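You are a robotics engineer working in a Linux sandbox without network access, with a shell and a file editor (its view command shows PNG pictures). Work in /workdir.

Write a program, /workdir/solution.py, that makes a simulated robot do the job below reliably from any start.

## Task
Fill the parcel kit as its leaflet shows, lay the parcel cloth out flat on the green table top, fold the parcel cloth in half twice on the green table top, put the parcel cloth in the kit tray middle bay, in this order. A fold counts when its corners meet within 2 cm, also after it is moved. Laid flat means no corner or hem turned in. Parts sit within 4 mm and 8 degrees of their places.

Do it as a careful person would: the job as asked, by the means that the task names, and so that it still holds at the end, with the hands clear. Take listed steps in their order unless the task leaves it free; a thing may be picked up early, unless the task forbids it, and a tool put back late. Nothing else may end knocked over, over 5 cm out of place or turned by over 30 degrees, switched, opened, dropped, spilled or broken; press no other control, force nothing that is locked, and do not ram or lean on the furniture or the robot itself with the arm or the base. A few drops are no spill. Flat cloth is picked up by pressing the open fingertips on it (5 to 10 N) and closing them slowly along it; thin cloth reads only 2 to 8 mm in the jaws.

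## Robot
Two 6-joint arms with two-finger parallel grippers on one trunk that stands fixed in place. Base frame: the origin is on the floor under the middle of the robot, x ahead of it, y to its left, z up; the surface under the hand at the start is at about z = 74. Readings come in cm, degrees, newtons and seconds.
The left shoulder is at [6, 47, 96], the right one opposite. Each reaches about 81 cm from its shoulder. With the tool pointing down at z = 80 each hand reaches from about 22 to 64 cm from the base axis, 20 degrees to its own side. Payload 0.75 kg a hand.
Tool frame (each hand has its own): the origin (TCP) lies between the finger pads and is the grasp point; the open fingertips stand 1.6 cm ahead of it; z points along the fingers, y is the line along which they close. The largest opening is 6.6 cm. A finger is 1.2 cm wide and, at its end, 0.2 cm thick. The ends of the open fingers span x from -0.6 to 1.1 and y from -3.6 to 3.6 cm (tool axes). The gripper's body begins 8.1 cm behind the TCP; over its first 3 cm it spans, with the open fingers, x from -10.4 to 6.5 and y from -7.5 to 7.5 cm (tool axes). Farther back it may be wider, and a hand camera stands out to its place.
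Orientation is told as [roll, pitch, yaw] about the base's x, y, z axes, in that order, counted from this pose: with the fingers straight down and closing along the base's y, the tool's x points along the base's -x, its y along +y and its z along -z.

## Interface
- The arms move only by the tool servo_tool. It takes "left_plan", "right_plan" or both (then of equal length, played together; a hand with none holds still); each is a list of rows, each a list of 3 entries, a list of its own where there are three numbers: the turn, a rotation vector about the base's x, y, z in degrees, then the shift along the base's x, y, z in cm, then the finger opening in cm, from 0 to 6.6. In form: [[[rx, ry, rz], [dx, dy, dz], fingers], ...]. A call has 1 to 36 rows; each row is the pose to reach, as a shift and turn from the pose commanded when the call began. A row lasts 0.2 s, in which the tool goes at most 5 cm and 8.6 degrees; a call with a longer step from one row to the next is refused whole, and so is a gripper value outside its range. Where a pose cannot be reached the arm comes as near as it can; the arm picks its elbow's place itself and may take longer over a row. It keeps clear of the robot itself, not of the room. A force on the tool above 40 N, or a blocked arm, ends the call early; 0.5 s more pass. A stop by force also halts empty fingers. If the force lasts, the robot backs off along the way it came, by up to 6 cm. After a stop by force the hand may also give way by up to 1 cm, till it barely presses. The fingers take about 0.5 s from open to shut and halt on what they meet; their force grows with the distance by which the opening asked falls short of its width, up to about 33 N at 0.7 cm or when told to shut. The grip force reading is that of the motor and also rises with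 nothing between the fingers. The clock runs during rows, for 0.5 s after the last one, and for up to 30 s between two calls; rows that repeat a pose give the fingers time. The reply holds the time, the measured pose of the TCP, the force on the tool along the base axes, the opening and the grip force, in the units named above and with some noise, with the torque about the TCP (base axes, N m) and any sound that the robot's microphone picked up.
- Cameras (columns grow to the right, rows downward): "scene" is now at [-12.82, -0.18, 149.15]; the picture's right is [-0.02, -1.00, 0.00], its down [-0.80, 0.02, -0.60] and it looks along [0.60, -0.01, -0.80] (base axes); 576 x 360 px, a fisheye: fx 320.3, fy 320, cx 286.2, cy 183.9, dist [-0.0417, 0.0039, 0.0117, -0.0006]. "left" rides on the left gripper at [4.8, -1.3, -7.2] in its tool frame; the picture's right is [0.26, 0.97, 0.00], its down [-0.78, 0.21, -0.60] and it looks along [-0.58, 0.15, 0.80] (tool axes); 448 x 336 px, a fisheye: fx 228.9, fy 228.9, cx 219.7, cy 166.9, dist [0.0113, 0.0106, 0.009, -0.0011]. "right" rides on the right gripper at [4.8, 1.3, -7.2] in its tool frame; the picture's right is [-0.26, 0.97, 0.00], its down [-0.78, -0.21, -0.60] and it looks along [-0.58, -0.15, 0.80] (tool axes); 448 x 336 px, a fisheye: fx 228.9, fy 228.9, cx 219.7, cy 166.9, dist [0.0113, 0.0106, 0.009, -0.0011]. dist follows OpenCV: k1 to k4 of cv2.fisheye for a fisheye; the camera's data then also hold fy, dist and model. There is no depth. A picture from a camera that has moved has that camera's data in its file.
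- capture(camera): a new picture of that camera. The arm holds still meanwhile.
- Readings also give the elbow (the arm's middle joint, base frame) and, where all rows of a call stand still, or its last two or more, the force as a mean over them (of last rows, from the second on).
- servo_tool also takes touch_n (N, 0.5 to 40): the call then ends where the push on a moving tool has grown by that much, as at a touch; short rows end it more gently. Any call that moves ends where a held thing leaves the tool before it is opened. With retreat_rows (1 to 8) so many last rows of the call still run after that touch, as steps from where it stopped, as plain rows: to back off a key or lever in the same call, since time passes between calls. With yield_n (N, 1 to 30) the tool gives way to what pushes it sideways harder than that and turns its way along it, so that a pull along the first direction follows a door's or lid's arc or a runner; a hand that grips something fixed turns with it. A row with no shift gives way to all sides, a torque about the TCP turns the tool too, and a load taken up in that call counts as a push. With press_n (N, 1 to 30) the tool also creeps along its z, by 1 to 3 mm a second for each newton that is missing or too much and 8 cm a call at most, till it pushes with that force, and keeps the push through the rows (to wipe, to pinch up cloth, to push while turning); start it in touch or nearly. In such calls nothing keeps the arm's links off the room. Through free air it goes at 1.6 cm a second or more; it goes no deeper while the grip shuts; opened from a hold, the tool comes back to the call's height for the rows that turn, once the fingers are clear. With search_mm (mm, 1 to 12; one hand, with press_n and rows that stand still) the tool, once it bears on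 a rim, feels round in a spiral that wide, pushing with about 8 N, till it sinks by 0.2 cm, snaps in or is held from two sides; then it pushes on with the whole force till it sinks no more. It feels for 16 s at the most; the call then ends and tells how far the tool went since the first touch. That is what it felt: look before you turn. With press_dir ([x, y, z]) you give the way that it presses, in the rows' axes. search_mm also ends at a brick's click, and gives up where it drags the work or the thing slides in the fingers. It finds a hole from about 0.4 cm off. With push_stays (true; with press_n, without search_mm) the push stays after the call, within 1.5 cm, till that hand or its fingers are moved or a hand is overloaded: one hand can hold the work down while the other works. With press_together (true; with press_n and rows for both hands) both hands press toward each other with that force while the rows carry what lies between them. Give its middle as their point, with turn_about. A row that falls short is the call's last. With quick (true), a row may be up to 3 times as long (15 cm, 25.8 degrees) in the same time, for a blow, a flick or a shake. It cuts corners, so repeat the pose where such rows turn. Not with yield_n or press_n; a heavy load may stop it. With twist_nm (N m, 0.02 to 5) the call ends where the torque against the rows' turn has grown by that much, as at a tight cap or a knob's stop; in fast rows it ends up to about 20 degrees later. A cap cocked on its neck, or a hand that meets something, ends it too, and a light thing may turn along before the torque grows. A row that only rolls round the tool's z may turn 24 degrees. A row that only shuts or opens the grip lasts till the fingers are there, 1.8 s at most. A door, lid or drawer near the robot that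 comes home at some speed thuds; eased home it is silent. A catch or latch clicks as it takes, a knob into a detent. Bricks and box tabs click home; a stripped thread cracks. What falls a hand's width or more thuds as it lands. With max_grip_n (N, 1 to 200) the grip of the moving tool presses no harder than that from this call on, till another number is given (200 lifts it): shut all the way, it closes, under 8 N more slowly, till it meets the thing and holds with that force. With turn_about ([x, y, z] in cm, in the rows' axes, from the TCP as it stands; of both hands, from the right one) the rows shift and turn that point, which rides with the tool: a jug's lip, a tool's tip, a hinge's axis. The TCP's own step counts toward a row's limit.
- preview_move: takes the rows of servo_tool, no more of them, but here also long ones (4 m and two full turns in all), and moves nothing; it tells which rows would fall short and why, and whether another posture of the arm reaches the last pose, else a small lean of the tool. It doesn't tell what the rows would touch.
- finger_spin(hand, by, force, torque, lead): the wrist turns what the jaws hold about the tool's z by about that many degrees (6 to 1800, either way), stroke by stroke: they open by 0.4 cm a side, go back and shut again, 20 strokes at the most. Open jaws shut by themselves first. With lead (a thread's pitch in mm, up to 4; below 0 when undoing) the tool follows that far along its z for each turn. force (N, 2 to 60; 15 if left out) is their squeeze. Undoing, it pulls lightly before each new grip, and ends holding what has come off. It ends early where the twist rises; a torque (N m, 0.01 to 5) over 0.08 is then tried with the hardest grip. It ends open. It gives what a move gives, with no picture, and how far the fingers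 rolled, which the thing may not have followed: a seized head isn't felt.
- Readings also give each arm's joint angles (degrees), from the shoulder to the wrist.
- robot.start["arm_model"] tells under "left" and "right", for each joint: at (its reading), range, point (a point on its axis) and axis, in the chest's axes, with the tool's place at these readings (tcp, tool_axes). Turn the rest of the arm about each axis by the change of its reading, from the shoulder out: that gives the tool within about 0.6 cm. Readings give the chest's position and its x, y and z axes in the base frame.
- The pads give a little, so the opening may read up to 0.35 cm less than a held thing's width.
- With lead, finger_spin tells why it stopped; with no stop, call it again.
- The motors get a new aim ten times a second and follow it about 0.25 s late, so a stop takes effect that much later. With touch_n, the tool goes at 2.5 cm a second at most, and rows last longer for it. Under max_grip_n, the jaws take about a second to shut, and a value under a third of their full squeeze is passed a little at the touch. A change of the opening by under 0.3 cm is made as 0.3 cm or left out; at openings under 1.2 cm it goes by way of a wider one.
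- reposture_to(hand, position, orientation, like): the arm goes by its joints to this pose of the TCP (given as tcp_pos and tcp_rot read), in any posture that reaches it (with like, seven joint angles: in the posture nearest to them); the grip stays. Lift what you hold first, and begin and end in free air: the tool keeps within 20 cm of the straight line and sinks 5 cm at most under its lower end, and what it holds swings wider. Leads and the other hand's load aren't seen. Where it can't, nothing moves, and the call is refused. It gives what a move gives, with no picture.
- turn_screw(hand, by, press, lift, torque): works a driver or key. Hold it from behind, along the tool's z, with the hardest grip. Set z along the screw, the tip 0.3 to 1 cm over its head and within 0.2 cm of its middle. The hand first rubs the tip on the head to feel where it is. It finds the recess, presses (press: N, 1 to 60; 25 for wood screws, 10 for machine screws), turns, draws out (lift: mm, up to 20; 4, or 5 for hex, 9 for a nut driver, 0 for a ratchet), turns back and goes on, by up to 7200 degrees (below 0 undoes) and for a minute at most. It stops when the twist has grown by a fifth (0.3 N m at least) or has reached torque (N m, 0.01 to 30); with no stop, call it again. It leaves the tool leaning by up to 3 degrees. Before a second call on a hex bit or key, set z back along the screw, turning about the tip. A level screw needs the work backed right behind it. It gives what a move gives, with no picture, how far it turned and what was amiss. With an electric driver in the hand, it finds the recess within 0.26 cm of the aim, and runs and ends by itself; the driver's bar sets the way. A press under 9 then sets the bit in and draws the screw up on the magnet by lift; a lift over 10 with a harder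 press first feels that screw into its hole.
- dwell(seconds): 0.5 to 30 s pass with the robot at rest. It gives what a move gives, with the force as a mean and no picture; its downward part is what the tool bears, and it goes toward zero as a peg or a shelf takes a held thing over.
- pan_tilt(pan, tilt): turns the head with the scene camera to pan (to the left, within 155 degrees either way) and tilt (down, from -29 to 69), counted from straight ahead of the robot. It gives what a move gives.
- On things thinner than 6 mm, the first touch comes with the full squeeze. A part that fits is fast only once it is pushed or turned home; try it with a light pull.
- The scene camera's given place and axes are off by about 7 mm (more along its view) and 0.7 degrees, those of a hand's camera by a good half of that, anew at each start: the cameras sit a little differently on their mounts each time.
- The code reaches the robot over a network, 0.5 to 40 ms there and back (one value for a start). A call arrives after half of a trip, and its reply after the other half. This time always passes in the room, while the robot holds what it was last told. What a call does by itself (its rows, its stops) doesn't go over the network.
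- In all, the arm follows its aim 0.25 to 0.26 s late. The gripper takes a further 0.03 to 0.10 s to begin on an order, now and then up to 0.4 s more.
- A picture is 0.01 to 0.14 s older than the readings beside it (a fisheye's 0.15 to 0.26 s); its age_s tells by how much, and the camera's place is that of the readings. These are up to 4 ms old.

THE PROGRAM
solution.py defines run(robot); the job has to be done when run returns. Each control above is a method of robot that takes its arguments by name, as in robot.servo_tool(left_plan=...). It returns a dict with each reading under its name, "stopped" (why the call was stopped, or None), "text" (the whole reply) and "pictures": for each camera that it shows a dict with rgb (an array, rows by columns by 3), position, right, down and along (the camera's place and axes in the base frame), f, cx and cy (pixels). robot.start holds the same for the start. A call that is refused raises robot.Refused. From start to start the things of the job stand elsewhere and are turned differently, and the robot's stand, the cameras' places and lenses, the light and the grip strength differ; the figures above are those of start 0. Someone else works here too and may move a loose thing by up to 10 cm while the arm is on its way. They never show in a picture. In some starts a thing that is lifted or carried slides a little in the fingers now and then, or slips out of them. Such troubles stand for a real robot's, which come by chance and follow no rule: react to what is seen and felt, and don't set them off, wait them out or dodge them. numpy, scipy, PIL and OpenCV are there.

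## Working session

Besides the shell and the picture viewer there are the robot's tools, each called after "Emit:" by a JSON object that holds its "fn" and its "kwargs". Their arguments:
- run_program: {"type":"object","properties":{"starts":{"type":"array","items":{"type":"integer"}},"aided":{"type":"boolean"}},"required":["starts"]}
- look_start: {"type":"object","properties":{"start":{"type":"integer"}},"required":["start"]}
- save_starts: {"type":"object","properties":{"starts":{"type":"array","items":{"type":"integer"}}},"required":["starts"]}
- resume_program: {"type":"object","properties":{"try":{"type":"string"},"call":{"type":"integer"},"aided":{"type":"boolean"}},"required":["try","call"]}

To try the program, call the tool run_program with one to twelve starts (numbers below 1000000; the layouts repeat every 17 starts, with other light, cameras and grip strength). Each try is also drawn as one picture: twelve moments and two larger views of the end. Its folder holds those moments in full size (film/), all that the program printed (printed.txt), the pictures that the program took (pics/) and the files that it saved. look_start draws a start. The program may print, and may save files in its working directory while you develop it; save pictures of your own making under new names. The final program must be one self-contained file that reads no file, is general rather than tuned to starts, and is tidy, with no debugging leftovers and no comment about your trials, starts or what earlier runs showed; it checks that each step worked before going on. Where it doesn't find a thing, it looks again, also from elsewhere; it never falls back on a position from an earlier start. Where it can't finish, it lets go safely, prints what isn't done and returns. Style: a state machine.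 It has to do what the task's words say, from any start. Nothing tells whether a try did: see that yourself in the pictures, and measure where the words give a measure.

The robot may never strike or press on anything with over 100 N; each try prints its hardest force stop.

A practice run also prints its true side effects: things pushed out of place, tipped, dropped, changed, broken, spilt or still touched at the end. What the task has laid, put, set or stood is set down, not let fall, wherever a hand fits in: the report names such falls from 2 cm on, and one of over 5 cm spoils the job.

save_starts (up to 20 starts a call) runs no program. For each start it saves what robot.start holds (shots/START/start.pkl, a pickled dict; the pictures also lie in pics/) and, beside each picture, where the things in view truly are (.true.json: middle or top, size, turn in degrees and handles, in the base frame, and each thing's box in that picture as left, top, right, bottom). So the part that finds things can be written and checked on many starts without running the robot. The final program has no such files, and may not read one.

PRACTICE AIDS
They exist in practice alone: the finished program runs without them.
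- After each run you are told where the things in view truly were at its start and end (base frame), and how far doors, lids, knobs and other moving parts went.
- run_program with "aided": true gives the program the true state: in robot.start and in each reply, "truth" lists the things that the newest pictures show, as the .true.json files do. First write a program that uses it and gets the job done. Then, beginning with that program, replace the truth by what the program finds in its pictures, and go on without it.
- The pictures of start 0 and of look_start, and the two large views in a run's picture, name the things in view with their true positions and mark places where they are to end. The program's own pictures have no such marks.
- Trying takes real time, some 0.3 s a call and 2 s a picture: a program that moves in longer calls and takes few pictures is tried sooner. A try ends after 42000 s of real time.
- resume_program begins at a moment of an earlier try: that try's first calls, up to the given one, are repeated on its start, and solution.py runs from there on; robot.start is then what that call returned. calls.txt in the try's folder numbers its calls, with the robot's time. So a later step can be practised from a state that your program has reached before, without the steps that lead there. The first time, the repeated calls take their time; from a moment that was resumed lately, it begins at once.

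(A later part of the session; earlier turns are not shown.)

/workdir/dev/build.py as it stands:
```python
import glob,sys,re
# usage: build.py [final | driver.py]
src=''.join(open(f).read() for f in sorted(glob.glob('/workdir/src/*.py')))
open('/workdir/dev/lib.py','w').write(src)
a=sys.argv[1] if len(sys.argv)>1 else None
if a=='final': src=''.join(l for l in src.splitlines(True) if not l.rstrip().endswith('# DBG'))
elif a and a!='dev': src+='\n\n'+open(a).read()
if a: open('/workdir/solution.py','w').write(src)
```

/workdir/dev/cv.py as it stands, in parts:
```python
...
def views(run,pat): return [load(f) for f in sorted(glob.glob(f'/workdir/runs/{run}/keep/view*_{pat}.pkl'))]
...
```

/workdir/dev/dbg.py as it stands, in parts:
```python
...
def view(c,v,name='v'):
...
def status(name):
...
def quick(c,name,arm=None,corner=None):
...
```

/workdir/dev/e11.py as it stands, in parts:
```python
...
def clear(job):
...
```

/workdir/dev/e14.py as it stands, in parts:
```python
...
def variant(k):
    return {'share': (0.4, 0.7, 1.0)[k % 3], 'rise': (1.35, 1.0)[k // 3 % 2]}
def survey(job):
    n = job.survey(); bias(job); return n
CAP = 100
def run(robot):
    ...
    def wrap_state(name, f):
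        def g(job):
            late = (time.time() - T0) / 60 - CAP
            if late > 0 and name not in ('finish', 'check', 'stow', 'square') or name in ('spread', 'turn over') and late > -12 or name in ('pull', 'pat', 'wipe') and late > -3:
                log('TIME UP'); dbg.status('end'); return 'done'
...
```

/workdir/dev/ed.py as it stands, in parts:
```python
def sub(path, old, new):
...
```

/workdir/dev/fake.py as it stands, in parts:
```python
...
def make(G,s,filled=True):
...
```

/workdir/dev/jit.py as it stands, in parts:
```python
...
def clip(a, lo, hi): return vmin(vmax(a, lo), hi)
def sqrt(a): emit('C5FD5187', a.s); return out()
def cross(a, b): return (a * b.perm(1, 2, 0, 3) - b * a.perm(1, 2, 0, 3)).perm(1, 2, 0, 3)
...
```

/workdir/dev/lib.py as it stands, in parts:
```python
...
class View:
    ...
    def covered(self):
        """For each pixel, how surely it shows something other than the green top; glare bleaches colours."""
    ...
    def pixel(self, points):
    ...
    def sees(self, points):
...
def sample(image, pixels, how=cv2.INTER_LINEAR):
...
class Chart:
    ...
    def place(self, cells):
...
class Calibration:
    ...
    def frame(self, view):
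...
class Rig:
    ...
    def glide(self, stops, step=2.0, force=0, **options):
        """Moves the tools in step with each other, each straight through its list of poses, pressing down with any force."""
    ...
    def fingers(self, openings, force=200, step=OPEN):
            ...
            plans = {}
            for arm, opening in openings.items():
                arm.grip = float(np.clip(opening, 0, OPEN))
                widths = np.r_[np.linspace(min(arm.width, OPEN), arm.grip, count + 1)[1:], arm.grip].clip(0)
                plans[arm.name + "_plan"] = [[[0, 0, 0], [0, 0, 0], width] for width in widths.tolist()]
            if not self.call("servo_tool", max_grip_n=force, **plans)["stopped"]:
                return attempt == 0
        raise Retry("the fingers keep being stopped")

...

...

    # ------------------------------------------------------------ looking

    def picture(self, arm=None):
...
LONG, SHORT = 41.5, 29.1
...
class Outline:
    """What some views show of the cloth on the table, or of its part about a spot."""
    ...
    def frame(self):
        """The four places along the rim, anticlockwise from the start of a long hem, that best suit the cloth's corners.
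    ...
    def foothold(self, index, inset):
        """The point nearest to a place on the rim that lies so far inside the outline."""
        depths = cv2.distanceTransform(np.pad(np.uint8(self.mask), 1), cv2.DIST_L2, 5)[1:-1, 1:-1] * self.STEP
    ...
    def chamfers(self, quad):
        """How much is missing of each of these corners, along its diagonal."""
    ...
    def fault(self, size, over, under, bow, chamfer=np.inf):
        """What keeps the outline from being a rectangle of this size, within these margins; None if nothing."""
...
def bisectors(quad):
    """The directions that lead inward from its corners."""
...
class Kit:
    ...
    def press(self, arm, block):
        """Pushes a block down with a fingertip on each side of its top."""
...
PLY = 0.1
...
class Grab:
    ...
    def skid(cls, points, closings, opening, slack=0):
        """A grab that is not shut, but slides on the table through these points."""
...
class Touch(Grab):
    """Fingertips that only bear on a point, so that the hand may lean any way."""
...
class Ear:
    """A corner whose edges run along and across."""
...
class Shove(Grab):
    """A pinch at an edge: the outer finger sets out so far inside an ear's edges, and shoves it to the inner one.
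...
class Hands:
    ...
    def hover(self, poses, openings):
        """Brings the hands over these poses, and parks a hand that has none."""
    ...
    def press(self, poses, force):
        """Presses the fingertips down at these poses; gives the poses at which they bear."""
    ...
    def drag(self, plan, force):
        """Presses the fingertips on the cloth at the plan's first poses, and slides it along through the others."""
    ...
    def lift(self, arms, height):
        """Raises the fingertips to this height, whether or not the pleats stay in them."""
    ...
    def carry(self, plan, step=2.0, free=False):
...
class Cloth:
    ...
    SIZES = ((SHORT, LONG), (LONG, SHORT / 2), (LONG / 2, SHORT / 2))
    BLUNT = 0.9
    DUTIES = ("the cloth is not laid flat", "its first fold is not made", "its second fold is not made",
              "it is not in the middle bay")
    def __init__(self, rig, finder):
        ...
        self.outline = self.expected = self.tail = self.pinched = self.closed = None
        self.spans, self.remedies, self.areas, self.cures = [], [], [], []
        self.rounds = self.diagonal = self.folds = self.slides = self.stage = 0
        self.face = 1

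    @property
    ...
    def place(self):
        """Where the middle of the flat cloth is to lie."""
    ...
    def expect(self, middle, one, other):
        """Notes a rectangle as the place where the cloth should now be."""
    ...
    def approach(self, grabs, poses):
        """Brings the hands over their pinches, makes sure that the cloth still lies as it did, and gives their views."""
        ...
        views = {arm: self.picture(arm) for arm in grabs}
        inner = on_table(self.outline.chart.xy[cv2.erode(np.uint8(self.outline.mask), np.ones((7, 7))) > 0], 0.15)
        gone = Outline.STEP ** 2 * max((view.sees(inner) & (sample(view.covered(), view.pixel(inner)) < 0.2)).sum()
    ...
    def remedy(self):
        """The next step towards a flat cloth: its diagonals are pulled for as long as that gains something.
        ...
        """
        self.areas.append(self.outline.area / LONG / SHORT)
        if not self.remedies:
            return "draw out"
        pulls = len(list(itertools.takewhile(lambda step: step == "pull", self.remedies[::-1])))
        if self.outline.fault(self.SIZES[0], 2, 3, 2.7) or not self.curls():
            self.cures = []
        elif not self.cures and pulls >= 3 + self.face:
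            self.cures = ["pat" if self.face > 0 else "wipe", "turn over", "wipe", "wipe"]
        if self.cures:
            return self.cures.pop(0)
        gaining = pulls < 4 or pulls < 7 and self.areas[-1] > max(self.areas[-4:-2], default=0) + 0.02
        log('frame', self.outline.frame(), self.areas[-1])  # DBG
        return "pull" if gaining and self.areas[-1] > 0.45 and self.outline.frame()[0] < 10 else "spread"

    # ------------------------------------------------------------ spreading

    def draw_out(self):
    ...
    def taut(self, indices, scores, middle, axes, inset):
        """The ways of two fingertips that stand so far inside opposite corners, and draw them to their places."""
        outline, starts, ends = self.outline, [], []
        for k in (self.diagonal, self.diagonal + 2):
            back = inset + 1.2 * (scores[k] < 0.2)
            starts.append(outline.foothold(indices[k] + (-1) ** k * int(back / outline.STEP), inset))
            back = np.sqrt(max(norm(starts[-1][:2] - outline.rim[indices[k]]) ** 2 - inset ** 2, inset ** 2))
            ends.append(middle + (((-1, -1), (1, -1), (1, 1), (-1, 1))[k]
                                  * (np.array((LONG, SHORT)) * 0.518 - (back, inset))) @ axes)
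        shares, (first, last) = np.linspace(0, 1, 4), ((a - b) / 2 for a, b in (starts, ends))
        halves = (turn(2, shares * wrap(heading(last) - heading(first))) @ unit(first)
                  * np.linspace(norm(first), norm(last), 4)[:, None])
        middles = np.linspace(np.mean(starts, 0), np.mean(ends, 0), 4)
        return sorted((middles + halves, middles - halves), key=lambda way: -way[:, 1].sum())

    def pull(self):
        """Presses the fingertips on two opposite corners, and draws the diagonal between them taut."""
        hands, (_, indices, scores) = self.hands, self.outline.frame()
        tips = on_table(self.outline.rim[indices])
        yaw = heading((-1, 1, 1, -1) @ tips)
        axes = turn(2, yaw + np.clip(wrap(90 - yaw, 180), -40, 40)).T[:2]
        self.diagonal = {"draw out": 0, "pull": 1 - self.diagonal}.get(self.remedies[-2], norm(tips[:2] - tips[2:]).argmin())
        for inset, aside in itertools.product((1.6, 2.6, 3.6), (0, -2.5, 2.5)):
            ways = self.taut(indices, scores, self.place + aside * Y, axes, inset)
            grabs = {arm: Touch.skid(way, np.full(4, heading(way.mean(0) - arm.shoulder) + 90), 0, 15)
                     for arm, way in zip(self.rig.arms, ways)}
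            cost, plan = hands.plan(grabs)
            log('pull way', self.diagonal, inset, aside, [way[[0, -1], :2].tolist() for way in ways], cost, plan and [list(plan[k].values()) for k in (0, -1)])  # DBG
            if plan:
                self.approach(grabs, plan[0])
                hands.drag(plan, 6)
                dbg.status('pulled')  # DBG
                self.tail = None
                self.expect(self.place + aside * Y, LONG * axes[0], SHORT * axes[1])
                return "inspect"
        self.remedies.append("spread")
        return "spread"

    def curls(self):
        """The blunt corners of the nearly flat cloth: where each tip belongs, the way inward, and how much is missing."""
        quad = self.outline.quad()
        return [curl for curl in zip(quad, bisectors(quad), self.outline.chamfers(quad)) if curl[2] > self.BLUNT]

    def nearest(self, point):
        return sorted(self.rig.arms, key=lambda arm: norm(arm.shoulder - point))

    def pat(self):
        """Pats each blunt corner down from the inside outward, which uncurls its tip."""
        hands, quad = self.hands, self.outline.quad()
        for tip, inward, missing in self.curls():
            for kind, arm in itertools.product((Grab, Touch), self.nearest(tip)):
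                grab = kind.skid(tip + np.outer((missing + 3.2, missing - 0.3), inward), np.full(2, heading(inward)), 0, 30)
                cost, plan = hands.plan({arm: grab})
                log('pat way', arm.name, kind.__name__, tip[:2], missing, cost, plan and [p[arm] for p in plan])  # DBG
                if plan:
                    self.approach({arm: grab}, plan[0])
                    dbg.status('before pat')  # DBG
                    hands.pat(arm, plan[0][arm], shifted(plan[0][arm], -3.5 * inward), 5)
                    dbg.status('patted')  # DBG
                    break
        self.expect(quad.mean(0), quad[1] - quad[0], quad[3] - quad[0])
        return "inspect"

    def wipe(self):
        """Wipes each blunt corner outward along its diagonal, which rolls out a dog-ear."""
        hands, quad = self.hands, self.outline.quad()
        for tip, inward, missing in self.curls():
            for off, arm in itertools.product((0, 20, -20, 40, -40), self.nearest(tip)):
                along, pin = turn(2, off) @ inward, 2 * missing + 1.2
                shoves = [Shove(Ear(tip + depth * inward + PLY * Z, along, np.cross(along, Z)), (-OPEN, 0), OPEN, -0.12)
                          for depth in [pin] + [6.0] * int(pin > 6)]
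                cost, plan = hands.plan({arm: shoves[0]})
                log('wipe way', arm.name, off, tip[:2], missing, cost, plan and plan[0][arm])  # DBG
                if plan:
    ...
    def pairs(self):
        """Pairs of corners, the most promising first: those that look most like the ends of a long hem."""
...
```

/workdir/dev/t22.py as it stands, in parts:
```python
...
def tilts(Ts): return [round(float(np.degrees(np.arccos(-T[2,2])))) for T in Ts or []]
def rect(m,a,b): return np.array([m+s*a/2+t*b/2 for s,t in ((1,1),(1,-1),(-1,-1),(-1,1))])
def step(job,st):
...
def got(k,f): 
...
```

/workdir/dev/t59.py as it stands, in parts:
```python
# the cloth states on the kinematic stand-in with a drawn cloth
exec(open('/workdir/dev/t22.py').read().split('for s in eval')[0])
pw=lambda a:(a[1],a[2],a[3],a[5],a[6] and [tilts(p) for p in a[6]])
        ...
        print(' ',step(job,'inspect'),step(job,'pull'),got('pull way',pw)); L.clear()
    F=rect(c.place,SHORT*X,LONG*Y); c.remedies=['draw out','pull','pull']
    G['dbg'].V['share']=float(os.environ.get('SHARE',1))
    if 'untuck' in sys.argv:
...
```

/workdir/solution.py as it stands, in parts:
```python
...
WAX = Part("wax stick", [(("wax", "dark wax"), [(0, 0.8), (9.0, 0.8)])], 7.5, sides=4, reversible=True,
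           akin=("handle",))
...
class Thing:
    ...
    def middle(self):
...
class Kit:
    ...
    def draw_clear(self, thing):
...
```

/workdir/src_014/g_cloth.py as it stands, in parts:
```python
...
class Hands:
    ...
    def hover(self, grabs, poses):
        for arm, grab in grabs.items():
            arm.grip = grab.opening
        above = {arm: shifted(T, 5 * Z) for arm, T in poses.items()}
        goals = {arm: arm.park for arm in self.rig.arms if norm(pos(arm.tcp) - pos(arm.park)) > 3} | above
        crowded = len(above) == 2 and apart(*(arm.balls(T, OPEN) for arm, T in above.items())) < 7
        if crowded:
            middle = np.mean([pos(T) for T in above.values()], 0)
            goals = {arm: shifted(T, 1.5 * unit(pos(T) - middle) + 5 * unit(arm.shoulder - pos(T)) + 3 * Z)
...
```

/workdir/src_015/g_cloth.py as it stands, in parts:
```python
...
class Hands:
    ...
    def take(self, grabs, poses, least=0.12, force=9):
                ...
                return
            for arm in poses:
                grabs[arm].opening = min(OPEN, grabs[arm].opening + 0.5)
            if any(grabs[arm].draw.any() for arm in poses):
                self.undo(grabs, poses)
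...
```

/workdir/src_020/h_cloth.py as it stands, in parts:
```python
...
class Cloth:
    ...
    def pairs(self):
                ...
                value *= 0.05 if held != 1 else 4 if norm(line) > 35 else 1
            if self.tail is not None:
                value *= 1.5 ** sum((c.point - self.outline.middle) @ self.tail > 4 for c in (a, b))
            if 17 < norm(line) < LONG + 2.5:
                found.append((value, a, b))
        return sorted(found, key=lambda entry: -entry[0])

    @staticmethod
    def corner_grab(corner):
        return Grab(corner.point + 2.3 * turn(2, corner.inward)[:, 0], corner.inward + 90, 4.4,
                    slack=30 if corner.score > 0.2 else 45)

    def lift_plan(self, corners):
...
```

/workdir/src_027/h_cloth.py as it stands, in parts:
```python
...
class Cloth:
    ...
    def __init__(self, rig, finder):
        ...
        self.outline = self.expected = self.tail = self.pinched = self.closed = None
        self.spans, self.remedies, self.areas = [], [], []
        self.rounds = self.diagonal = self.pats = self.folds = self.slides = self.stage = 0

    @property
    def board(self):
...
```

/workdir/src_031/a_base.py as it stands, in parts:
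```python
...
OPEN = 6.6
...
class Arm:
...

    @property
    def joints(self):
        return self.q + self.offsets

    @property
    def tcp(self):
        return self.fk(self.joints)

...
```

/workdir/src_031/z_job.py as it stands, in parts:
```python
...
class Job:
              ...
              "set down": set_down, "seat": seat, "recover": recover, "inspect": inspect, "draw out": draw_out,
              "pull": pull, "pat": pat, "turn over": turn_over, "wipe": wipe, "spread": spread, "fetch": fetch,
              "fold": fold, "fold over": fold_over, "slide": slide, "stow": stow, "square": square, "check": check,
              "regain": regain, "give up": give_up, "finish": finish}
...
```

```bash
cd /workdir/dev; sed -n 1,20p ed.py; sed -n 1,74p ../src/z_job.py | grep -n -A3 -E "def (pat|pull|progress|turn_over)|PATIENCE"; python3 - <<'E'
from ed import *
import re
def cut(path,a,b,new):
    s=open(path).read(); i=s.index(a); j=s.index(b,i); open(path,'w').write(s[:i]+new+s[j:])
sub(H,'''    BLUNT = 0.9
''','''    CURES = ("roll out", "roll out", "turn over", "wipe", "wipe")
''')
sub(H,'''        self.spans, self.remedies, self.areas, self.cures = [], [], [], []
        self.rounds = self.diagonal = self.folds = self.slides = self.stage = 0
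        self.face = 1
''','''        self.spans, self.remedies, self.areas = [], [], []
        self.rounds = self.cures = self.diagonal = self.folds = self.slides = self.stage = 0
        self.face, self.slanted = 1, False
''')
sub(H,'''    # ------------------------------------------------------------ looking
''','''    @property
    def blunt(self):
        """How much a corner may seem to lack; on the turned cloth, a tip that was curled stands up a little."""
        return 0.9 if self.face > 0 else 1.4

    # ------------------------------------------------------------ looking
''')
cut(H,'''        inner = on_table(self.outline.chart.xy[cv2.erode''','''        log('gone\'''','''        points, depths = on_table(self.outline.chart.xy[self.outline.mask], 0.15), self.outline.depths()[self.outline.mask]
        gone = Outline.STEP ** 2 * max((view.sees(points) & (depths > 0.3 + 0.055 * norm(points - view.eye))
                                        & (sample(view.covered(), view.pixel(points)) < 0.2)).sum() for view in views.values())
''')
sub(H,"if gone > 15:","if gone > 10:")
sub(O,'''    def foothold(self, index, inset):
        """The point nearest to a place on the rim that lies so far inside the outline."""
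        depths = cv2.distanceTransform(np.pad(np.uint8(self.mask), 1), cv2.DIST_L2, 5)[1:-1, 1:-1] * self.STEP
''','''    def depths(self):
        """How far inside the outline each cell of the chart lies."""
        return cv2.distanceTransform(np.pad(np.uint8(self.mask), 1), cv2.DIST_L2, 5)[1:-1, 1:-1] * self.STEP

    def foothold(self, index, inset):
        """The point nearest to a place on the rim that lies so far inside the outline."""
        depths = self.depths()
''')
sub(H,"self.BLUNT + 0.6 * late","self.blunt + 0.6 * late")
sub(H,'''            return ("fold", "fold over", "stow")[self.folds]
''','''            return ("fold" if self.slanted else "slant", "fold over", "stow")[self.folds]
''')
sub(H,'''        self.folds = self.slides = self.stage = 0
        self.remedies.append(self.remedy())
''','''        self.folds = self.slides = self.stage = 0
        self.slanted = False
        self.remedies.append(self.remedy())
''')
cut(H,'''        A corner that stays turned in is patted out''','''        gaining = pulls''','''        A corner that stays turned in is rolled out, or else brought to the top side and wiped out.
        """
        self.areas.append(self.outline.area / LONG / SHORT)
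        if not self.remedies:
            return "draw out"
        last = self.remedies[-1]
        row = len(list(itertools.takewhile(lambda step: step == last, self.remedies[::-1])))
        pulls = row * (last == "pull")
        if last in ("turn over", "wipe") and row < 5 and not self.outline.fault(self.SIZES[0], 2, 5, 3.2) and self.flaps():
            return "wipe"
        if ((last == "roll out" or pulls + bool(self.cures) >= 3)
                and not self.outline.fault(self.SIZES[0], 2, 3, 2.7) and self.curls()):
            self.cures += 1
            return self.CURES[(self.cures - 1) % len(self.CURES)]
''')
cut(H,'''    def taut(self''','''    def pairs(self)''','''    def taut(self, indices, scores, middle, axes, inset, curl):
        """The ways of two fingertips that stand so far inside opposite corners, or behind a curl, and draw them to their places."""
        outline, starts, ends = self.outline, [], []
        for k in (self.diagonal, self.diagonal + 2):
            signs, corner = np.array(((-1, -1), (1, -1), (1, 1), (-1, 1))[k]), outline.rim[indices[k]]
            if curl and norm(curl.tip[:2] - corner) < SHORT / 2:
                start, back = curl.tip - signs * (1.4 * curl.missing + 1.9, inset) @ axes, inset
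            else:
                back = inset + 1.2 * (scores[k] < 0.2)
                start = outline.foothold(indices[k] + (-1) ** k * int(back / outline.STEP), inset)
                back = np.sqrt(max(norm(start[:2] - corner) ** 2 - inset ** 2, inset ** 2))
            starts.append(start)
            ends.append(middle + signs * (np.array((LONG, SHORT)) * 0.518 - (back, inset)) @ axes)
        shares, (first, last) = np.linspace(0, 1, 4), ((a - b) / 2 for a, b in (starts, ends))
        halves = (turn(2, shares * wrap(heading(last) - heading(first))) @ unit(first)
                  * np.linspace(norm(first), norm(last), 4)[:, None])
        middles = np.linspace(np.mean(starts, 0), np.mean(ends, 0), 4)
        return sorted((middles + halves, middles - halves), key=lambda way: -way[:, 1].sum())

    def tauten(self, diagonal=None, curl=None):
        """Presses the fingertips on two opposite corners and draws them apart; tells whether the hands could.

        That is along the given diagonal, or through the curl, which is toppled first, or else along the shorter one.
        """
        hands, (_, indices, scores) = self.hands, self.outline.frame()
        tips = on_table(self.outline.rim[indices])
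        yaw = heading((-1, 1, 1, -1) @ tips)
        axes = turn(2, yaw + np.clip(wrap(90 - yaw, 180), -40, 40)).T[:2]
        if diagonal is None:
            diagonal = norm(tips - curl.tip if curl else tips[:2] - tips[2:]).argmin() % 2
        self.diagonal = diagonal
        for inset, aside in itertools.product((1.6, 2.6, 3.6), (0, -2.5, 2.5)):
            ways = dict(zip(self.rig.arms, self.taut(indices, scores, self.place + aside * Y, axes, inset, curl)))
            grabs = {arm: Touch.skid(way, np.full(4, heading(way.mean(0) - arm.shoulder) + 90), 0, 15)
                     for arm, way in ways.items()}
            cost, plan = hands.plan(grabs)
            log('pull way', self.diagonal, inset, aside, [way[[0, -1], :2].tolist() for way in ways.values()], cost, plan and [list(plan[k].values()) for k in (0, -1)])  # DBG
            if plan:
                self.approach(grabs, plan[0])
                if curl:
                    arm = min(ways, key=lambda arm: norm(ways[arm][0] - curl.tip))
                    along = axes[0] * ((curl.tip - ways[arm][0]) @ axes[0])
                    log('curl', arm.name, curl.tip[:2], curl.missing, along[:2]); dbg.quick(self, 'before topple')  # DBG
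                    hands.topple(arm, plan[0][arm], along + 0.4 * unit(along))
                hands.drag(plan, 6)
                dbg.status('pulled')  # DBG
                self.tail, self.slanted = None, diagonal == 0 and not curl
                self.expect(self.place + aside * Y, LONG * axes[0], SHORT * axes[1])
                return True
        return False

    def pull(self):
        """Draws the diagonals taut by turns."""
        if self.tauten({"draw out": 0, "pull": 1 - self.diagonal, "roll out": 1 - self.diagonal}.get(self.remedies[-2])):
            return "inspect"
        self.remedies.append("spread")
        return "spread"

    def slant(self):
        """Draws the flat cloth's first diagonal taut once more: that slants it by as much as the second fold takes back."""
        self.tauten(0)
        self.slanted = True
        return "inspect"

    def curls(self):
        """The blunt corners of the nearly flat cloth, the worst first."""
        quad = self.outline.quad()
        curls = map(Curl, quad, bisectors(quad), self.outline.chamfers(quad))
        return sorted((curl for curl in curls if curl.missing > self.blunt), key=lambda curl: -curl.missing)

    def flaps(self):
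        """Where the cloth is to be wiped next: along the hem that was laid down last if that is turned in, else at a curl."""
        if self.tail is not None:
            quad = self.outline.quad()
            a, b = quad[np.argsort(quad @ self.tail)[:2]]
            missing = SHORT - 2 * norm((a + b) / 2 - quad.mean(0))
            if missing > 1.8:
                return [Curl(a + share * (b - a) - missing * self.tail, self.tail, missing) for share in (0.08, 0.92, 0.5)]
        return self.curls()[:1]

    def roll_out(self):
        """Topples the worst curl inward, so that its tip comes to the top, and draws it out."""
        self.tauten(curl=self.curls()[0])
        return "inspect"

    def wipe(self):
        """Wipes outward over what lies turned in on the top side."""
        hands, quad = self.hands, self.outline.quad()
        for count, (tip, inward, missing) in enumerate(self.flaps()):
            for off, arm in itertools.product((0, 20, -20, 40, -40), sorted(self.rig.arms, key=lambda arm: norm(arm.shoulder - tip))):
                along, pin = turn(2, off) @ inward, 2 * missing + 1.2
                shoves = [Shove(Ear(tip + depth * inward + PLY * Z, along, np.cross(along, Z)), (-OPEN, 0), OPEN, -0.12)
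                          for depth in [pin] + [5.5] * int(pin > 6.5)]
                cost, plan = hands.plan({arm: shoves[0]})
                log('wipe way', arm.name, off, tip[:2], missing, cost, plan and plan[0][arm])  # DBG
                if plan:
                    (hands.hover if count else self.approach)({arm: shoves[0]}, plan[0])
                    dbg.quick(self, 'before wipe')  # DBG
                    hands.wipe(arm, shoves)
                    dbg.quick(self, 'ear wiped', arm)  # DBG
                    break
        self.expect(quad.mean(0), quad[1] - quad[0], quad[3] - quad[0])
        return "inspect"

''')
sub(H,'''        self.hands.hover({arm: shifted(T, -grabs[arm].draw) for arm, T in poses.items()},
                         {arm: grab.opening for arm, grab in grabs.items()})
''','''        self.hands.hover(grabs, poses)
''')
sub(G,'''    def hover(self, poses, openings):
        """Brings the hands over these poses, and parks a hand that has none."""
        for arm, opening in openings.items():
            arm.grip = opening
        above = {arm: shifted(T, 5 * Z) for arm, T in poses.items()}
''','''    def hover(self, grabs, poses):
        """Brings the hands over the places where their grabs begin, and parks a hand that has none."""
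        for arm, grab in grabs.items():
            arm.grip = grab.opening
        above = {arm: shifted(T, 5 * Z - grabs[arm].draw) for arm, T in poses.items()}
''')
cut(G,'''    def pat(self''','''    def lift(self''','''    def topple(self, arm, T, way):
        """Feels for the table so far outside T, and sweeps the shut fingertips in from there, just above it."""
        self.rig.glide({arm: [shifted(T, way + 3 * Z)]})
        T = self.press({arm: shifted(T, way)}, 5)[arm]
        sweep = [shifted(T, height * Z - share * way) for share, height in ((0.22, 0.45), (0.5, 0.95), (0.8, 1.1), (1, 0.7))]
        for S in sweep[:-1]:  # DBG
            self.rig.glide({arm: [S]}, 0.7, free=False, cloth=True); log('toppling', pos(arm.tcp) - pos(T), pos(S) - pos(T)); dbg.status('toppling')  # DBG
        sweep = sweep[-1:]  # DBG
        self.rig.glide({arm: sweep}, 0.7, free=False, cloth=True)
        log('toppling', pos(arm.tcp) - pos(T)); dbg.status('toppled')  # DBG

''')
sub(G,"self.draw, self.thickness, self.widths, self.rise = opening / 2 * self.along, thickness, widths, 1.35","self.draw, self.thickness, self.widths = opening / 2 * self.along, thickness, widths")
sub(G,"(0.9, self.rise)","(0.9, 1.35)")
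sub(O,'''class Corner:
''','''Curl = namedtuple("Curl", "tip inward missing")
Curl.__doc__ = "Where a part that is turned in belongs, the way inward from there, and how much of the cloth is missing along it."


class Corner:
''')
sub(H,"ends = ends + self.face * np.outer((0.3, -0.35), ","ends = ends + np.outer((0.3, -0.35) if self.face > 0 else (0, 0.15), ")
sub(H,"arc[1:-1] + 0.1 * along","arc[1:-1] + 0.3 * along")
cut(H,"        way = np.array([(-16, 7)","        grab.stops = np.vstack([grab.point + grab.draw + 1.5","        way = np.array([(-16.4, 9.5), (-12.4, 12.7), (-6.4, 13.5), (-1.4, 11), (2.3, 7.5), (5.4, 4), (7.3, 1.7)]) @ (inward, Z)\n")
cut(H,"        for k in range(2, 7):  # DBG","        hands.carry(plan[1:], 1.5)\n        dbg.quick(self, 's-landed'","")
sub(H,"np.linspace((-4.6, 3), (-8.6, 3), 6)","np.linspace((-4.6, 3), (-7.5, 3), 3)")
sub(J,'''    def pat(self):
        return self.cloth.pat()
''','''    def slant(self):
        return self.cloth.slant()

    def roll_out(self):
        return self.cloth.roll_out()
''')
sub(J,'''"pull": pull, "pat": pat, "turn over": turn_over, "wipe": wipe, "spread": spread, "fetch": fetch,
              "fold": fold, "fold over": fold_over, "slide": slide, "stow": stow, "square": square, "check": check,
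              "regain": regain,''','''"pull": pull, "roll out": roll_out, "turn over": turn_over, "wipe": wipe, "spread": spread, "fetch": fetch,
              "slant": slant, "fold": fold, "fold over": fold_over, "slide": slide, "stow": stow, "square": square,
              "check": check, "regain": regain,''')
E
sed -n 1,22p ../src/a_base.py; grep -n "hover(\|nearest(\|BLUNT" ../src/*.py
```

```text
def sub(path, old, new):
    s = open(path).read()
    assert s.count(old) == 1, (path, old, s.count(old))
    open(path, 'w').write(s.replace(old, new))
A, B, C, D, E, O, K, G, H, J = ('/workdir/src/' + n + '.py' for n in 'a_base b_vision c_calib d_rig e_find e_outline f_kit g_cloth h_cloth z_job'.split())
6:    PATIENCE = {"kit": 20, "cloth": 46}
7-
8-    def __init__(self, robot):
9-        self.rig = Rig(robot)
--
21:    def progress(self):
22-        return sum(slot.thing is not None for slot in self.kit.slots) + self.cloth.stage
23-
24-    def wake(self):
--
68:    def pull(self):
69-        return self.cloth.pull()
70-
71:    def pat(self):
72-        return self.cloth.pat()
73-
74:    def turn_over(self):
"""Fills the parcel kit, then lays out, folds and stows the parcel cloth.

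The job is a state machine (see Job.STATES). Lengths are cm, angles degrees,
poses 4 x 4 matrices in the base frame.
"""
import copy
import itertools
import re
import sys; sys.path.insert(0, '/workdir/dev'); import dbg; from dbg import log, snap, keep  # DBG

import cv2
import numpy as np
from scipy.optimize import least_squares
from scipy.special import expit

TABLE = 74.0
X, Y, Z = np.eye(3)
DOWN = np.diag([-1.0, 1.0, -1.0])
OPEN = 6.6
TIP = 1.6
PAD = np.array([0.25, 0.0, TIP])
VERBOSE = False  # DBG
../src/f_kit.py:247:            hands.hover(plan[0], dict.fromkeys(plan[0], 0))
../src/g_cloth.py:231:    def hover(self, grabs, poses):
../src/h_cloth.py:95:        self.hands.hover(grabs, poses)
```

```bash
cd /workdir/dev; sed -n 234,254p ../src/f_kit.py; python3 - <<'E'
from ed import *
sub(O,'''Curl = namedtuple("Curl", "tip inward missing")
Curl.__doc__ = "Where a part that is turned in belongs, the way inward from there, and how much of the cloth is missing along it."
''','''class Curl(NamedTuple):
    """Where a part that is turned in belongs, the way inward from there, and how much cloth is missing along it."""

    tip: np.ndarray
    inward: np.ndarray
    missing: float
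''')
sub(A,"import re\n","import re\nfrom typing import NamedTuple\n")
E
cat t22.py | sed -n 1,30p
```

```text
                return thing, plan
        raise Retry(f"no hand can get at the {self.slot.shape.name}")

    # ------------------------------------------------------------ taking

    def draw_clear(self, thing):
        """Drags a lying part away from the robot's stand, with the fingertips on its top."""
        hands = Hands(self.rig, thing)
        way = thing.middle + thing.shape.profile[0, 1] * Z + np.outer((0, 2.5, 5), X)
        _, plan = min((hands.plan({arm: Touch.skid(way, np.full(3, heading(way[0] - arm.shoulder) + 90), 0, 30)})
                       for arm in self.rig.arms), key=lambda entry: entry[0])
        log('draw clear', plan and list(plan[0].values()))  # DBG
        if plan:
            hands.hover(plan[0], dict.fromkeys(plan[0], 0))
            hands.drag(plan, 5)
            thing.T = shifted(thing.T, way[-1] - way[0])

    def spot(self, arm, thing):
        """Measures with this hand's camera where a thing on the table is now."""
        finder, view = self.finder, self.rig.picture(arm)
        before = thing.T  # DBG
# the cloth states on the kinematic stand-in with a drawn cloth
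import sys,time,os; sys.path.insert(0,'/workdir/dev')
import fake,dbg
G={'__name__':'x'}; exec(compile(open('/workdir/solution.py').read(),'/workdir/solution.py','exec'),G); globals().update({k:v for k,v in G.items() if k[0]!='_'})
dbg.ECHO[0]=False; dbg.QUIET[0]=True; L=[]
G['log']=lambda *a: L.append(a)
def tilts(Ts): return [round(float(np.degrees(np.arccos(-T[2,2])))) for T in Ts or []]
def rect(m,a,b): return np.array([m+s*a/2+t*b/2 for s,t in ((1,1),(1,-1),(-1,-1),(-1,1))])
def step(job,st):
    t0,r0=time.process_time(),job.rig.robot.t
    try: n=job.STATES[st](job)
    except Retry as e: n='RETRY '+str(e)
    return '%s>%s %.0fcpu %.0fs'%(st,n,time.process_time()-t0,job.rig.robot.t-r0)
def got(k,f): 
    r=[f(a) for a in L if a[0]==k]; return dbg.fmt(r)
for s in eval(sys.argv[1]):
    job=fake.make(G,s); R=job.rig.robot; c=job.cloth; print('==',s,'front',job.finder.front,'board %.1f wall %.1f'%(c.board,c.wall),flush=True)
    c.hands.stretch=lambda p:[37,25,41.5,18][s%4] if 'spans' in sys.argv else 36.8
    c.left_behind=lambda *a: False
    f=job.finder.front; least=f+(1.3 if f<20 else 2.5); near=np.clip(c.board-SHORT-4.4,least,max(23,least))
    if 'heap' in sys.argv:
        t=next(t for t in R.truth if t['name']=='parcel cloth'); P=np.array(t['corners']+t['own_corners'])[:,:2]; R.poly=cv2.convexHull(np.float32(P))[:,0]
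        step(job,'inspect'); print(step(job,'spread'),got('lay',lambda a:(a[1:8],tilts(a[8])))); L.clear()
    Rz=turn(2,float(s%5-2)*1.5); R.poly=rect(on_table((near+SHORT/2,9.3)),Rz@X*SHORT,Rz@Y*LONG); c.expect(R.poly.mean(0),X*SHORT,Y*LONG); c.tail=X; c.pinched=R.poly; c.spans=[36]
    if 'again' in sys.argv:
        c.pinched=R.poly[2:]; step(job,'inspect'); print(step(job,'spread'),got('lay',lambda a:(a[1:8],tilts(a[8])))); L.clear()
    if 'smooth' in sys.argv:
        print(step(job,'inspect'),step(job,'smooth'),got('smooth',lambda a:(a[1][0],a[2][0],np.round(a[3],1)))); L.clear()
    if 'fold' in sys.argv:
        c.smoothed=True; step(job,'inspect'); print(' ',step(job,'fold'),got('fold way',lambda a:(a[2],a[3])),end=' '); t=[a[2] for a in L if a[0]=='fold way'][-1]; L.clear()
```

```bash
cd /workdir/dev; python3 - <<'E'
from ed import *
sub(K,'''        _, plan = min((hands.plan({arm: Touch.skid(way, np.full(3, heading(way[0] - arm.shoulder) + 90), 0, 30)})
                       for arm in self.rig.arms), key=lambda entry: entry[0])
''','''        grabs = {arm: Touch.skid(way, np.full(3, heading(way[0] - arm.shoulder) + 90), 0, 30) for arm in self.rig.arms}
        _, plan = min((hands.plan({arm: grab}) for arm, grab in grabs.items()), key=lambda entry: entry[0])
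''')
sub(K,"hands.hover(plan[0], dict.fromkeys(plan[0], 0))","hands.hover(grabs, plan[0])")
sub(G,'''        for arm, grab in grabs.items():
            arm.grip = grab.opening
        above''','''        for arm in poses:
            arm.grip = grabs[arm].opening
        above''')
sub('/workdir/dev/t59.py',"c.remedies=['draw out','pull','pull']\n    G","c.remedies=['draw out','pull','pull']; c.slanted=True\n    G")
E
cat > t85.py <<'E'
# cures on the kinematic stand-in, driven by the state machine itself
exec(open('/workdir/dev/t22.py').read().split('for s in eval')[0])
def cut(F,ds):
    P=[]
    for k,d in enumerate(ds): P+=[F[k]+1.41*d*unit(F[k-1]-F[k]),F[k]+1.41*d*unit(F[k-3]-F[k])] if d else [F[k]]
    return np.array(P)
def both(job,*keys):
    a=step(job,'inspect'); n=a.split('>')[1].rsplit(' ',2)[0]; print(' ',a,step(job,n) if n!='fold' else '',*[got(k,f) for k,f in keys],flush=True); L.clear()
pw=('pull way',lambda a:(a[1],a[2],a[4])); cw=('curl',lambda a:a[1:]); ww=('wipe way',lambda a:(a[1:5],a[6] is not None and tilts([a[6]]))); w=('wipe',lambda a:a[2] is not None)
for s in eval(sys.argv[1]):
    job=fake.make(G,s); R=job.rig.robot; c=job.cloth; print('==',s,'front',job.finder.front,'board %.1f wall %.1f'%(c.board,c.wall),'place',c.place[:2],flush=True)
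    c.hands.stretch=lambda p:36.8
    F=rect(c.place,SHORT*X,LONG*Y); c.remedies=['draw out']+['pull']*3; c.areas=[.5,.8,.9,.95]
    R.poly=cut(F,(2.2,0,0,0)); c.expect(c.place,X*SHORT,Y*LONG); both(job,pw,cw)
    R.poly=cut(F,(0,0,1.5,0)); both(job,pw,cw)
    R.poly=cut(F,(1.6,0,0,0)); both(job,('lay',lambda a:a[1:8]))
    m=on_table(c.expected.min(0)+c.expected.max(0))*(.5,.5,1); print('  middle',m,c.tail)
    R.poly=cut(rect(m-1.5*X,(SHORT-3)*X,LONG*Y),(1.5,1.5,0,2.2)); both(job,ww,w)
    R.poly=cut(rect(m,SHORT*X,LONG*Y),(0,3.5,0,2.2)); both(job,ww,w)
    R.poly=cut(rect(m,SHORT*X,LONG*Y),(0,0,0,2.2)); both(job,ww,w)
    R.poly=cut(rect(m,SHORT*X,LONG*Y),(0,0,0,1.0)); both(job,pw)
    R.poly=F; both(job); print(c.remedies)
E
python3 build.py dev && (python3 t85.py "[9]" & python3 t85.py "[12]" > /tmp/o12; wait; cat /tmp/o12)
```

```text
== 9 front 22.0 board 58.3 wall -27.4 place [39.55  9.3 ]
the cloth is not flat yet: a corner is turned in
  inspect>roll out 1cpu 6s roll out>inspect 5cpu 27s ((1 1.60 (((52.60 25.03) (53.02 29.20)) ((26.50 -9.80) (26.08 -10.60))))) ((left [54.2  30.05] 2.22 [0.   5.01]))
the cloth is not flat yet: a corner is turned in
  inspect>roll out 1cpu 4s roll out>inspect 5cpu 26s ((1 1.60 (((52.50 28.40) (53.02 29.20)) ((26.48 -7.36) (26.08 -10.60))))) ((right [ 24.88 -11.53] 1.62 [-0.   -4.17]))
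the cloth is not flat yet: a corner is turned in
  inspect>turn over 1cpu 4s turn over>inspect 3cpu 38s ((36.80 -1.00 24.50 26.10 True 0 0))
  middle [39.05  9.3  74.  ] [-1. -0. -0.]
the cloth is not flat yet: it measures 26.2 by 41.6 cm
  inspect>wipe 1cpu 6s wipe>inspect 1cpu 93s (((left 0 [53.49 26.73] 2.87) (1)) ((right 0 [53.48 -8.19] 2.87) (12)) ((left 0 [53.49  9.27] 2.87) (8))) (True True True True True True)
the cloth is not flat yet: a corner is turned in
  inspect>wipe 1cpu 6s wipe>inspect 1cpu 31s (((right 0 [ 53.69 -11.48] 3.54) (12))) (True True)
the cloth is not flat yet: a corner is turned in
  inspect>wipe 1cpu 6s wipe>inspect 1cpu 18s (((left 0 [24.37 30.1 ] 2.29) (8))) (True)
  inspect>slant 1cpu 6s slant>inspect 4cpu 15s ((0 1.60 (((26.10 26.60) (26.08 28.62)) ((52.10 -9.80) (53.02 -10.60)))))
  inspect>fold 1cpu 4s 
['draw out', 'pull', 'pull', 'pull', 'roll out', 'roll out', 'turn over', 'wipe', 'wipe', 'wipe']
== 12 front 22.0 board 61.6 wall -27.4 place [39.55  9.3 ]
the cloth is not flat yet: a corner is turned in
  inspect>roll out 1cpu 6s roll out>inspect 5cpu 28s ((1 1.60 (((52.60 25.03) (53.02 29.20)) ((26.50 -9.80) (26.08 -10.60))))) ((left [54.2  30.05] 2.23 [0.   5.02]))
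the cloth is not flat yet: a corner is turned in
  inspect>roll out 1cpu 5s roll out>inspect 5cpu 27s ((1 1.60 (((52.50 28.40) (53.02 29.20)) ((26.47 -7.36) (26.08 -10.60))))) ((right [ 24.87 -11.53] 1.62 [-0.   -4.17]))
the cloth is not flat yet: a corner is turned in
  inspect>turn over 1cpu 5s turn over>inspect 3cpu 38s ((36.80 -1.00 24.50 26.10 True 0 0))
  middle [39.05  9.3  74.  ] [-1. -0. -0.]
the cloth is not flat yet: it measures 26.2 by 41.6 cm
  inspect>wipe 1cpu 6s wipe>inspect 1cpu 93s (((left 0 [53.5  26.77] 2.88) (1)) ((right 0 [53.48 -8.18] 2.88) (12)) ((left 0 [53.49  9.3 ] 2.88) (8))) (True True True True True True)
the cloth is not flat yet: a corner is turned in
  inspect>wipe 1cpu 6s wipe>inspect 1cpu 31s (((right 0 [ 53.69 -11.47] 3.46) (12))) (True True)
the cloth is not flat yet: a corner is turned in
  inspect>wipe 1cpu 6s wipe>inspect 1cpu 18s (((left 0 [24.36 30.13] 2.31) (8))) (True)
  inspect>slant 1cpu 6s slant>inspect 4cpu 15s ((0 1.60 (((26.10 26.60) (26.08 28.50)) ((52.10 -9.60) (53.02 -10.60)))))
  inspect>fold 1cpu 4s 
['draw out', 'pull', 'pull', 'pull', 'roll out', 'roll out', 'turn over', 'wipe', 'wipe', 'wipe']
```

```bash
cd /workdir/dev; python3 - <<'E'
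s=open('e14.py').read()
s=s.replace("return {'share': (0.4, 0.7, 1.0)[k % 3], 'rise': (1.35, 1.0)[k // 3 % 2]}","return {}").replace("('pull', 'pat', 'wipe')","('pull', 'roll out', 'wipe')").replace("CAP = 100","CAP = 80")
open('e15.py','w').write(s)
E
python3 build.py dev && (python3 t59.py "[0]" heap fold & python3 t23.py "[10]" 2>&1 | tail -12 | cut -c1-200 > /tmp/o12; wait; cat /tmp/o12); grep -ln "draw_clear" t*.py
```

```text
== 0 front 17.9 board 52.2 wall -17.4 leaflet end [52.37 13.9 ] place [34.79  9.3 ]
the cloth is not flat yet: it measures 25.6 by 20.7 cm
draw out>inspect 9cpu 18s (0.80)
the cloth is not flat yet: it measures 25.2 by 39.2 cm
  inspect>pull 1cpu 4s pull>inspect 4cpu 16s ((0 1.60 0 2.73 ((0 24) (24 12))))
the cloth is not flat yet: it measures 28.4 by 38.7 cm
  inspect>pull 2cpu 7s pull>inspect 5cpu 16s ((1 1.60 0 2.47 ((12 24) (12 24))))
  inspect>fold 2cpu 7s fold>inspect 1cpu 29s (([29.5 13.5] 1.37)) fold over>inspect 3cpu 67s ((7.10 3.97 (28 3))) (([42.01  6.37] (8)) ([30.68  6.35] (4)))
    stow>slide 0 slide>inspect 1cpu 26s (([36.05 -1.05] 3.31 1.54)) (12 20 24 24 20 12 8) stow>square 1cpu 34s ((16.39 -0.05 -0.04)) ((1.29 (5 0))) square>check 0cpu 12s ((0 0 0)) check>RETRY 
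10 ['take 1', 'pass on 1', 'seat 1', 'take 2', 'pass on 1', 'seat 1', 'take 1', 'seat 0', 'take 0', 'seat 0', 'take 1', 'seat 0', 'take 1', 'seat 0', 'take 1', 'seat 0', 'take 1', 'seat 0', 'take 3', 
```

```bash
cd /workdir/dev; cat t23.py | head -30; cat > t86.py <<'E'
exec(open('/workdir/dev/t22.py').read().split('for s in eval')[0])
job=fake.make(G,10); t=next(t for t in job.finder.parts if t.shape is WAX); t.T=shifted(t.T,(21-t.middle[0],-t.middle[1],0)); print(t.middle); job.kit.draw_clear(t); print(t.middle,got('draw clear',lambda a:a[1] and tilts(a[1])))
E
python3 t86.py; python3 build.py e15.py || python3 build.py /workdir/dev/e15.py; python3 -c "
import ast;ast.parse(open('/workdir/solution.py').read())"; tail -5 ../solution.py | cut -c1-150
```

```text
# the kit states on the kinematic stand-in (perception stubbed)
import sys,time,os; sys.path.insert(0,'/workdir/dev')
import fake,dbg,lib; from lib import *
G=vars(lib); dbg.ECHO[0]=False; dbg.QUIET[0]=True; L=[]
lib.log=lambda *a: L.append(a)
for s in eval(sys.argv[1]):
    job=fake.make(G,s,False); kit=job.kit; lib.holds=lambda a,sh: True
    real_sight,real_shows,real_spot=kit.sight_host,kit.shows,kit.spot
    def guard(f,keep):
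        def g(*a):
            saved=[(t,None if t.T is None else t.T.copy()) for t in job.rig.things]
            try: f(*a)
            except Retry as e: pass
            for t,T in saved: t.T=T
            return True
        return g
    kit.sight_host=guard(real_sight,0); kit.shows=guard(real_shows,0); kit.spot=guard(real_spot,0); job.finder.refresh=lambda v:None
    def insp(arm,**kw):
        arm.load.T=arm.tcp@arm.held; v=job.rig.picture(arm); v.hide(apply(arm.load.T,arm.load.shape.skin),5); return v
    kit.inspect=insp
    st='take'; out=[]
    while job.progress<int(os.environ.get('N',11)) and len(out)<50:
        t0=time.process_time()
        try: n=job.STATES[st](job)
        except Retry as e: n='recover'; out.append('RETRY '+str(e)+dbg.fmt(L[-3:])); break
        out.append('%s %.0f'%(st,time.process_time()-t0)); st=n
    print(s,out,[dbg.fmt(a[1:]) for a in L if a[0] in ('draw clear',)],'t',job.rig.robot.t); L.clear()
[21.   0.  78.9]
[26.   0.  78.9] ((12))
            except Exception as e:
                log('EXCEPTION', traceback.format_exc()); raise Retry('EXCEPTION ' + repr(e)[:80])
        return g
    Job.STATES = {k: wrap_state(k, f) for k, f in (Job.STATES | {'survey': survey}).items()}
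    Job.PATIENCE = {'kit': 14, 'cloth': 46}; job.run(); log('REAL MIN', (time.time() - T0) / 60, 'cpu', time.process_time())
```

```bash
cd /workdir; cp -r src src_032
```

```text
(no output)
```

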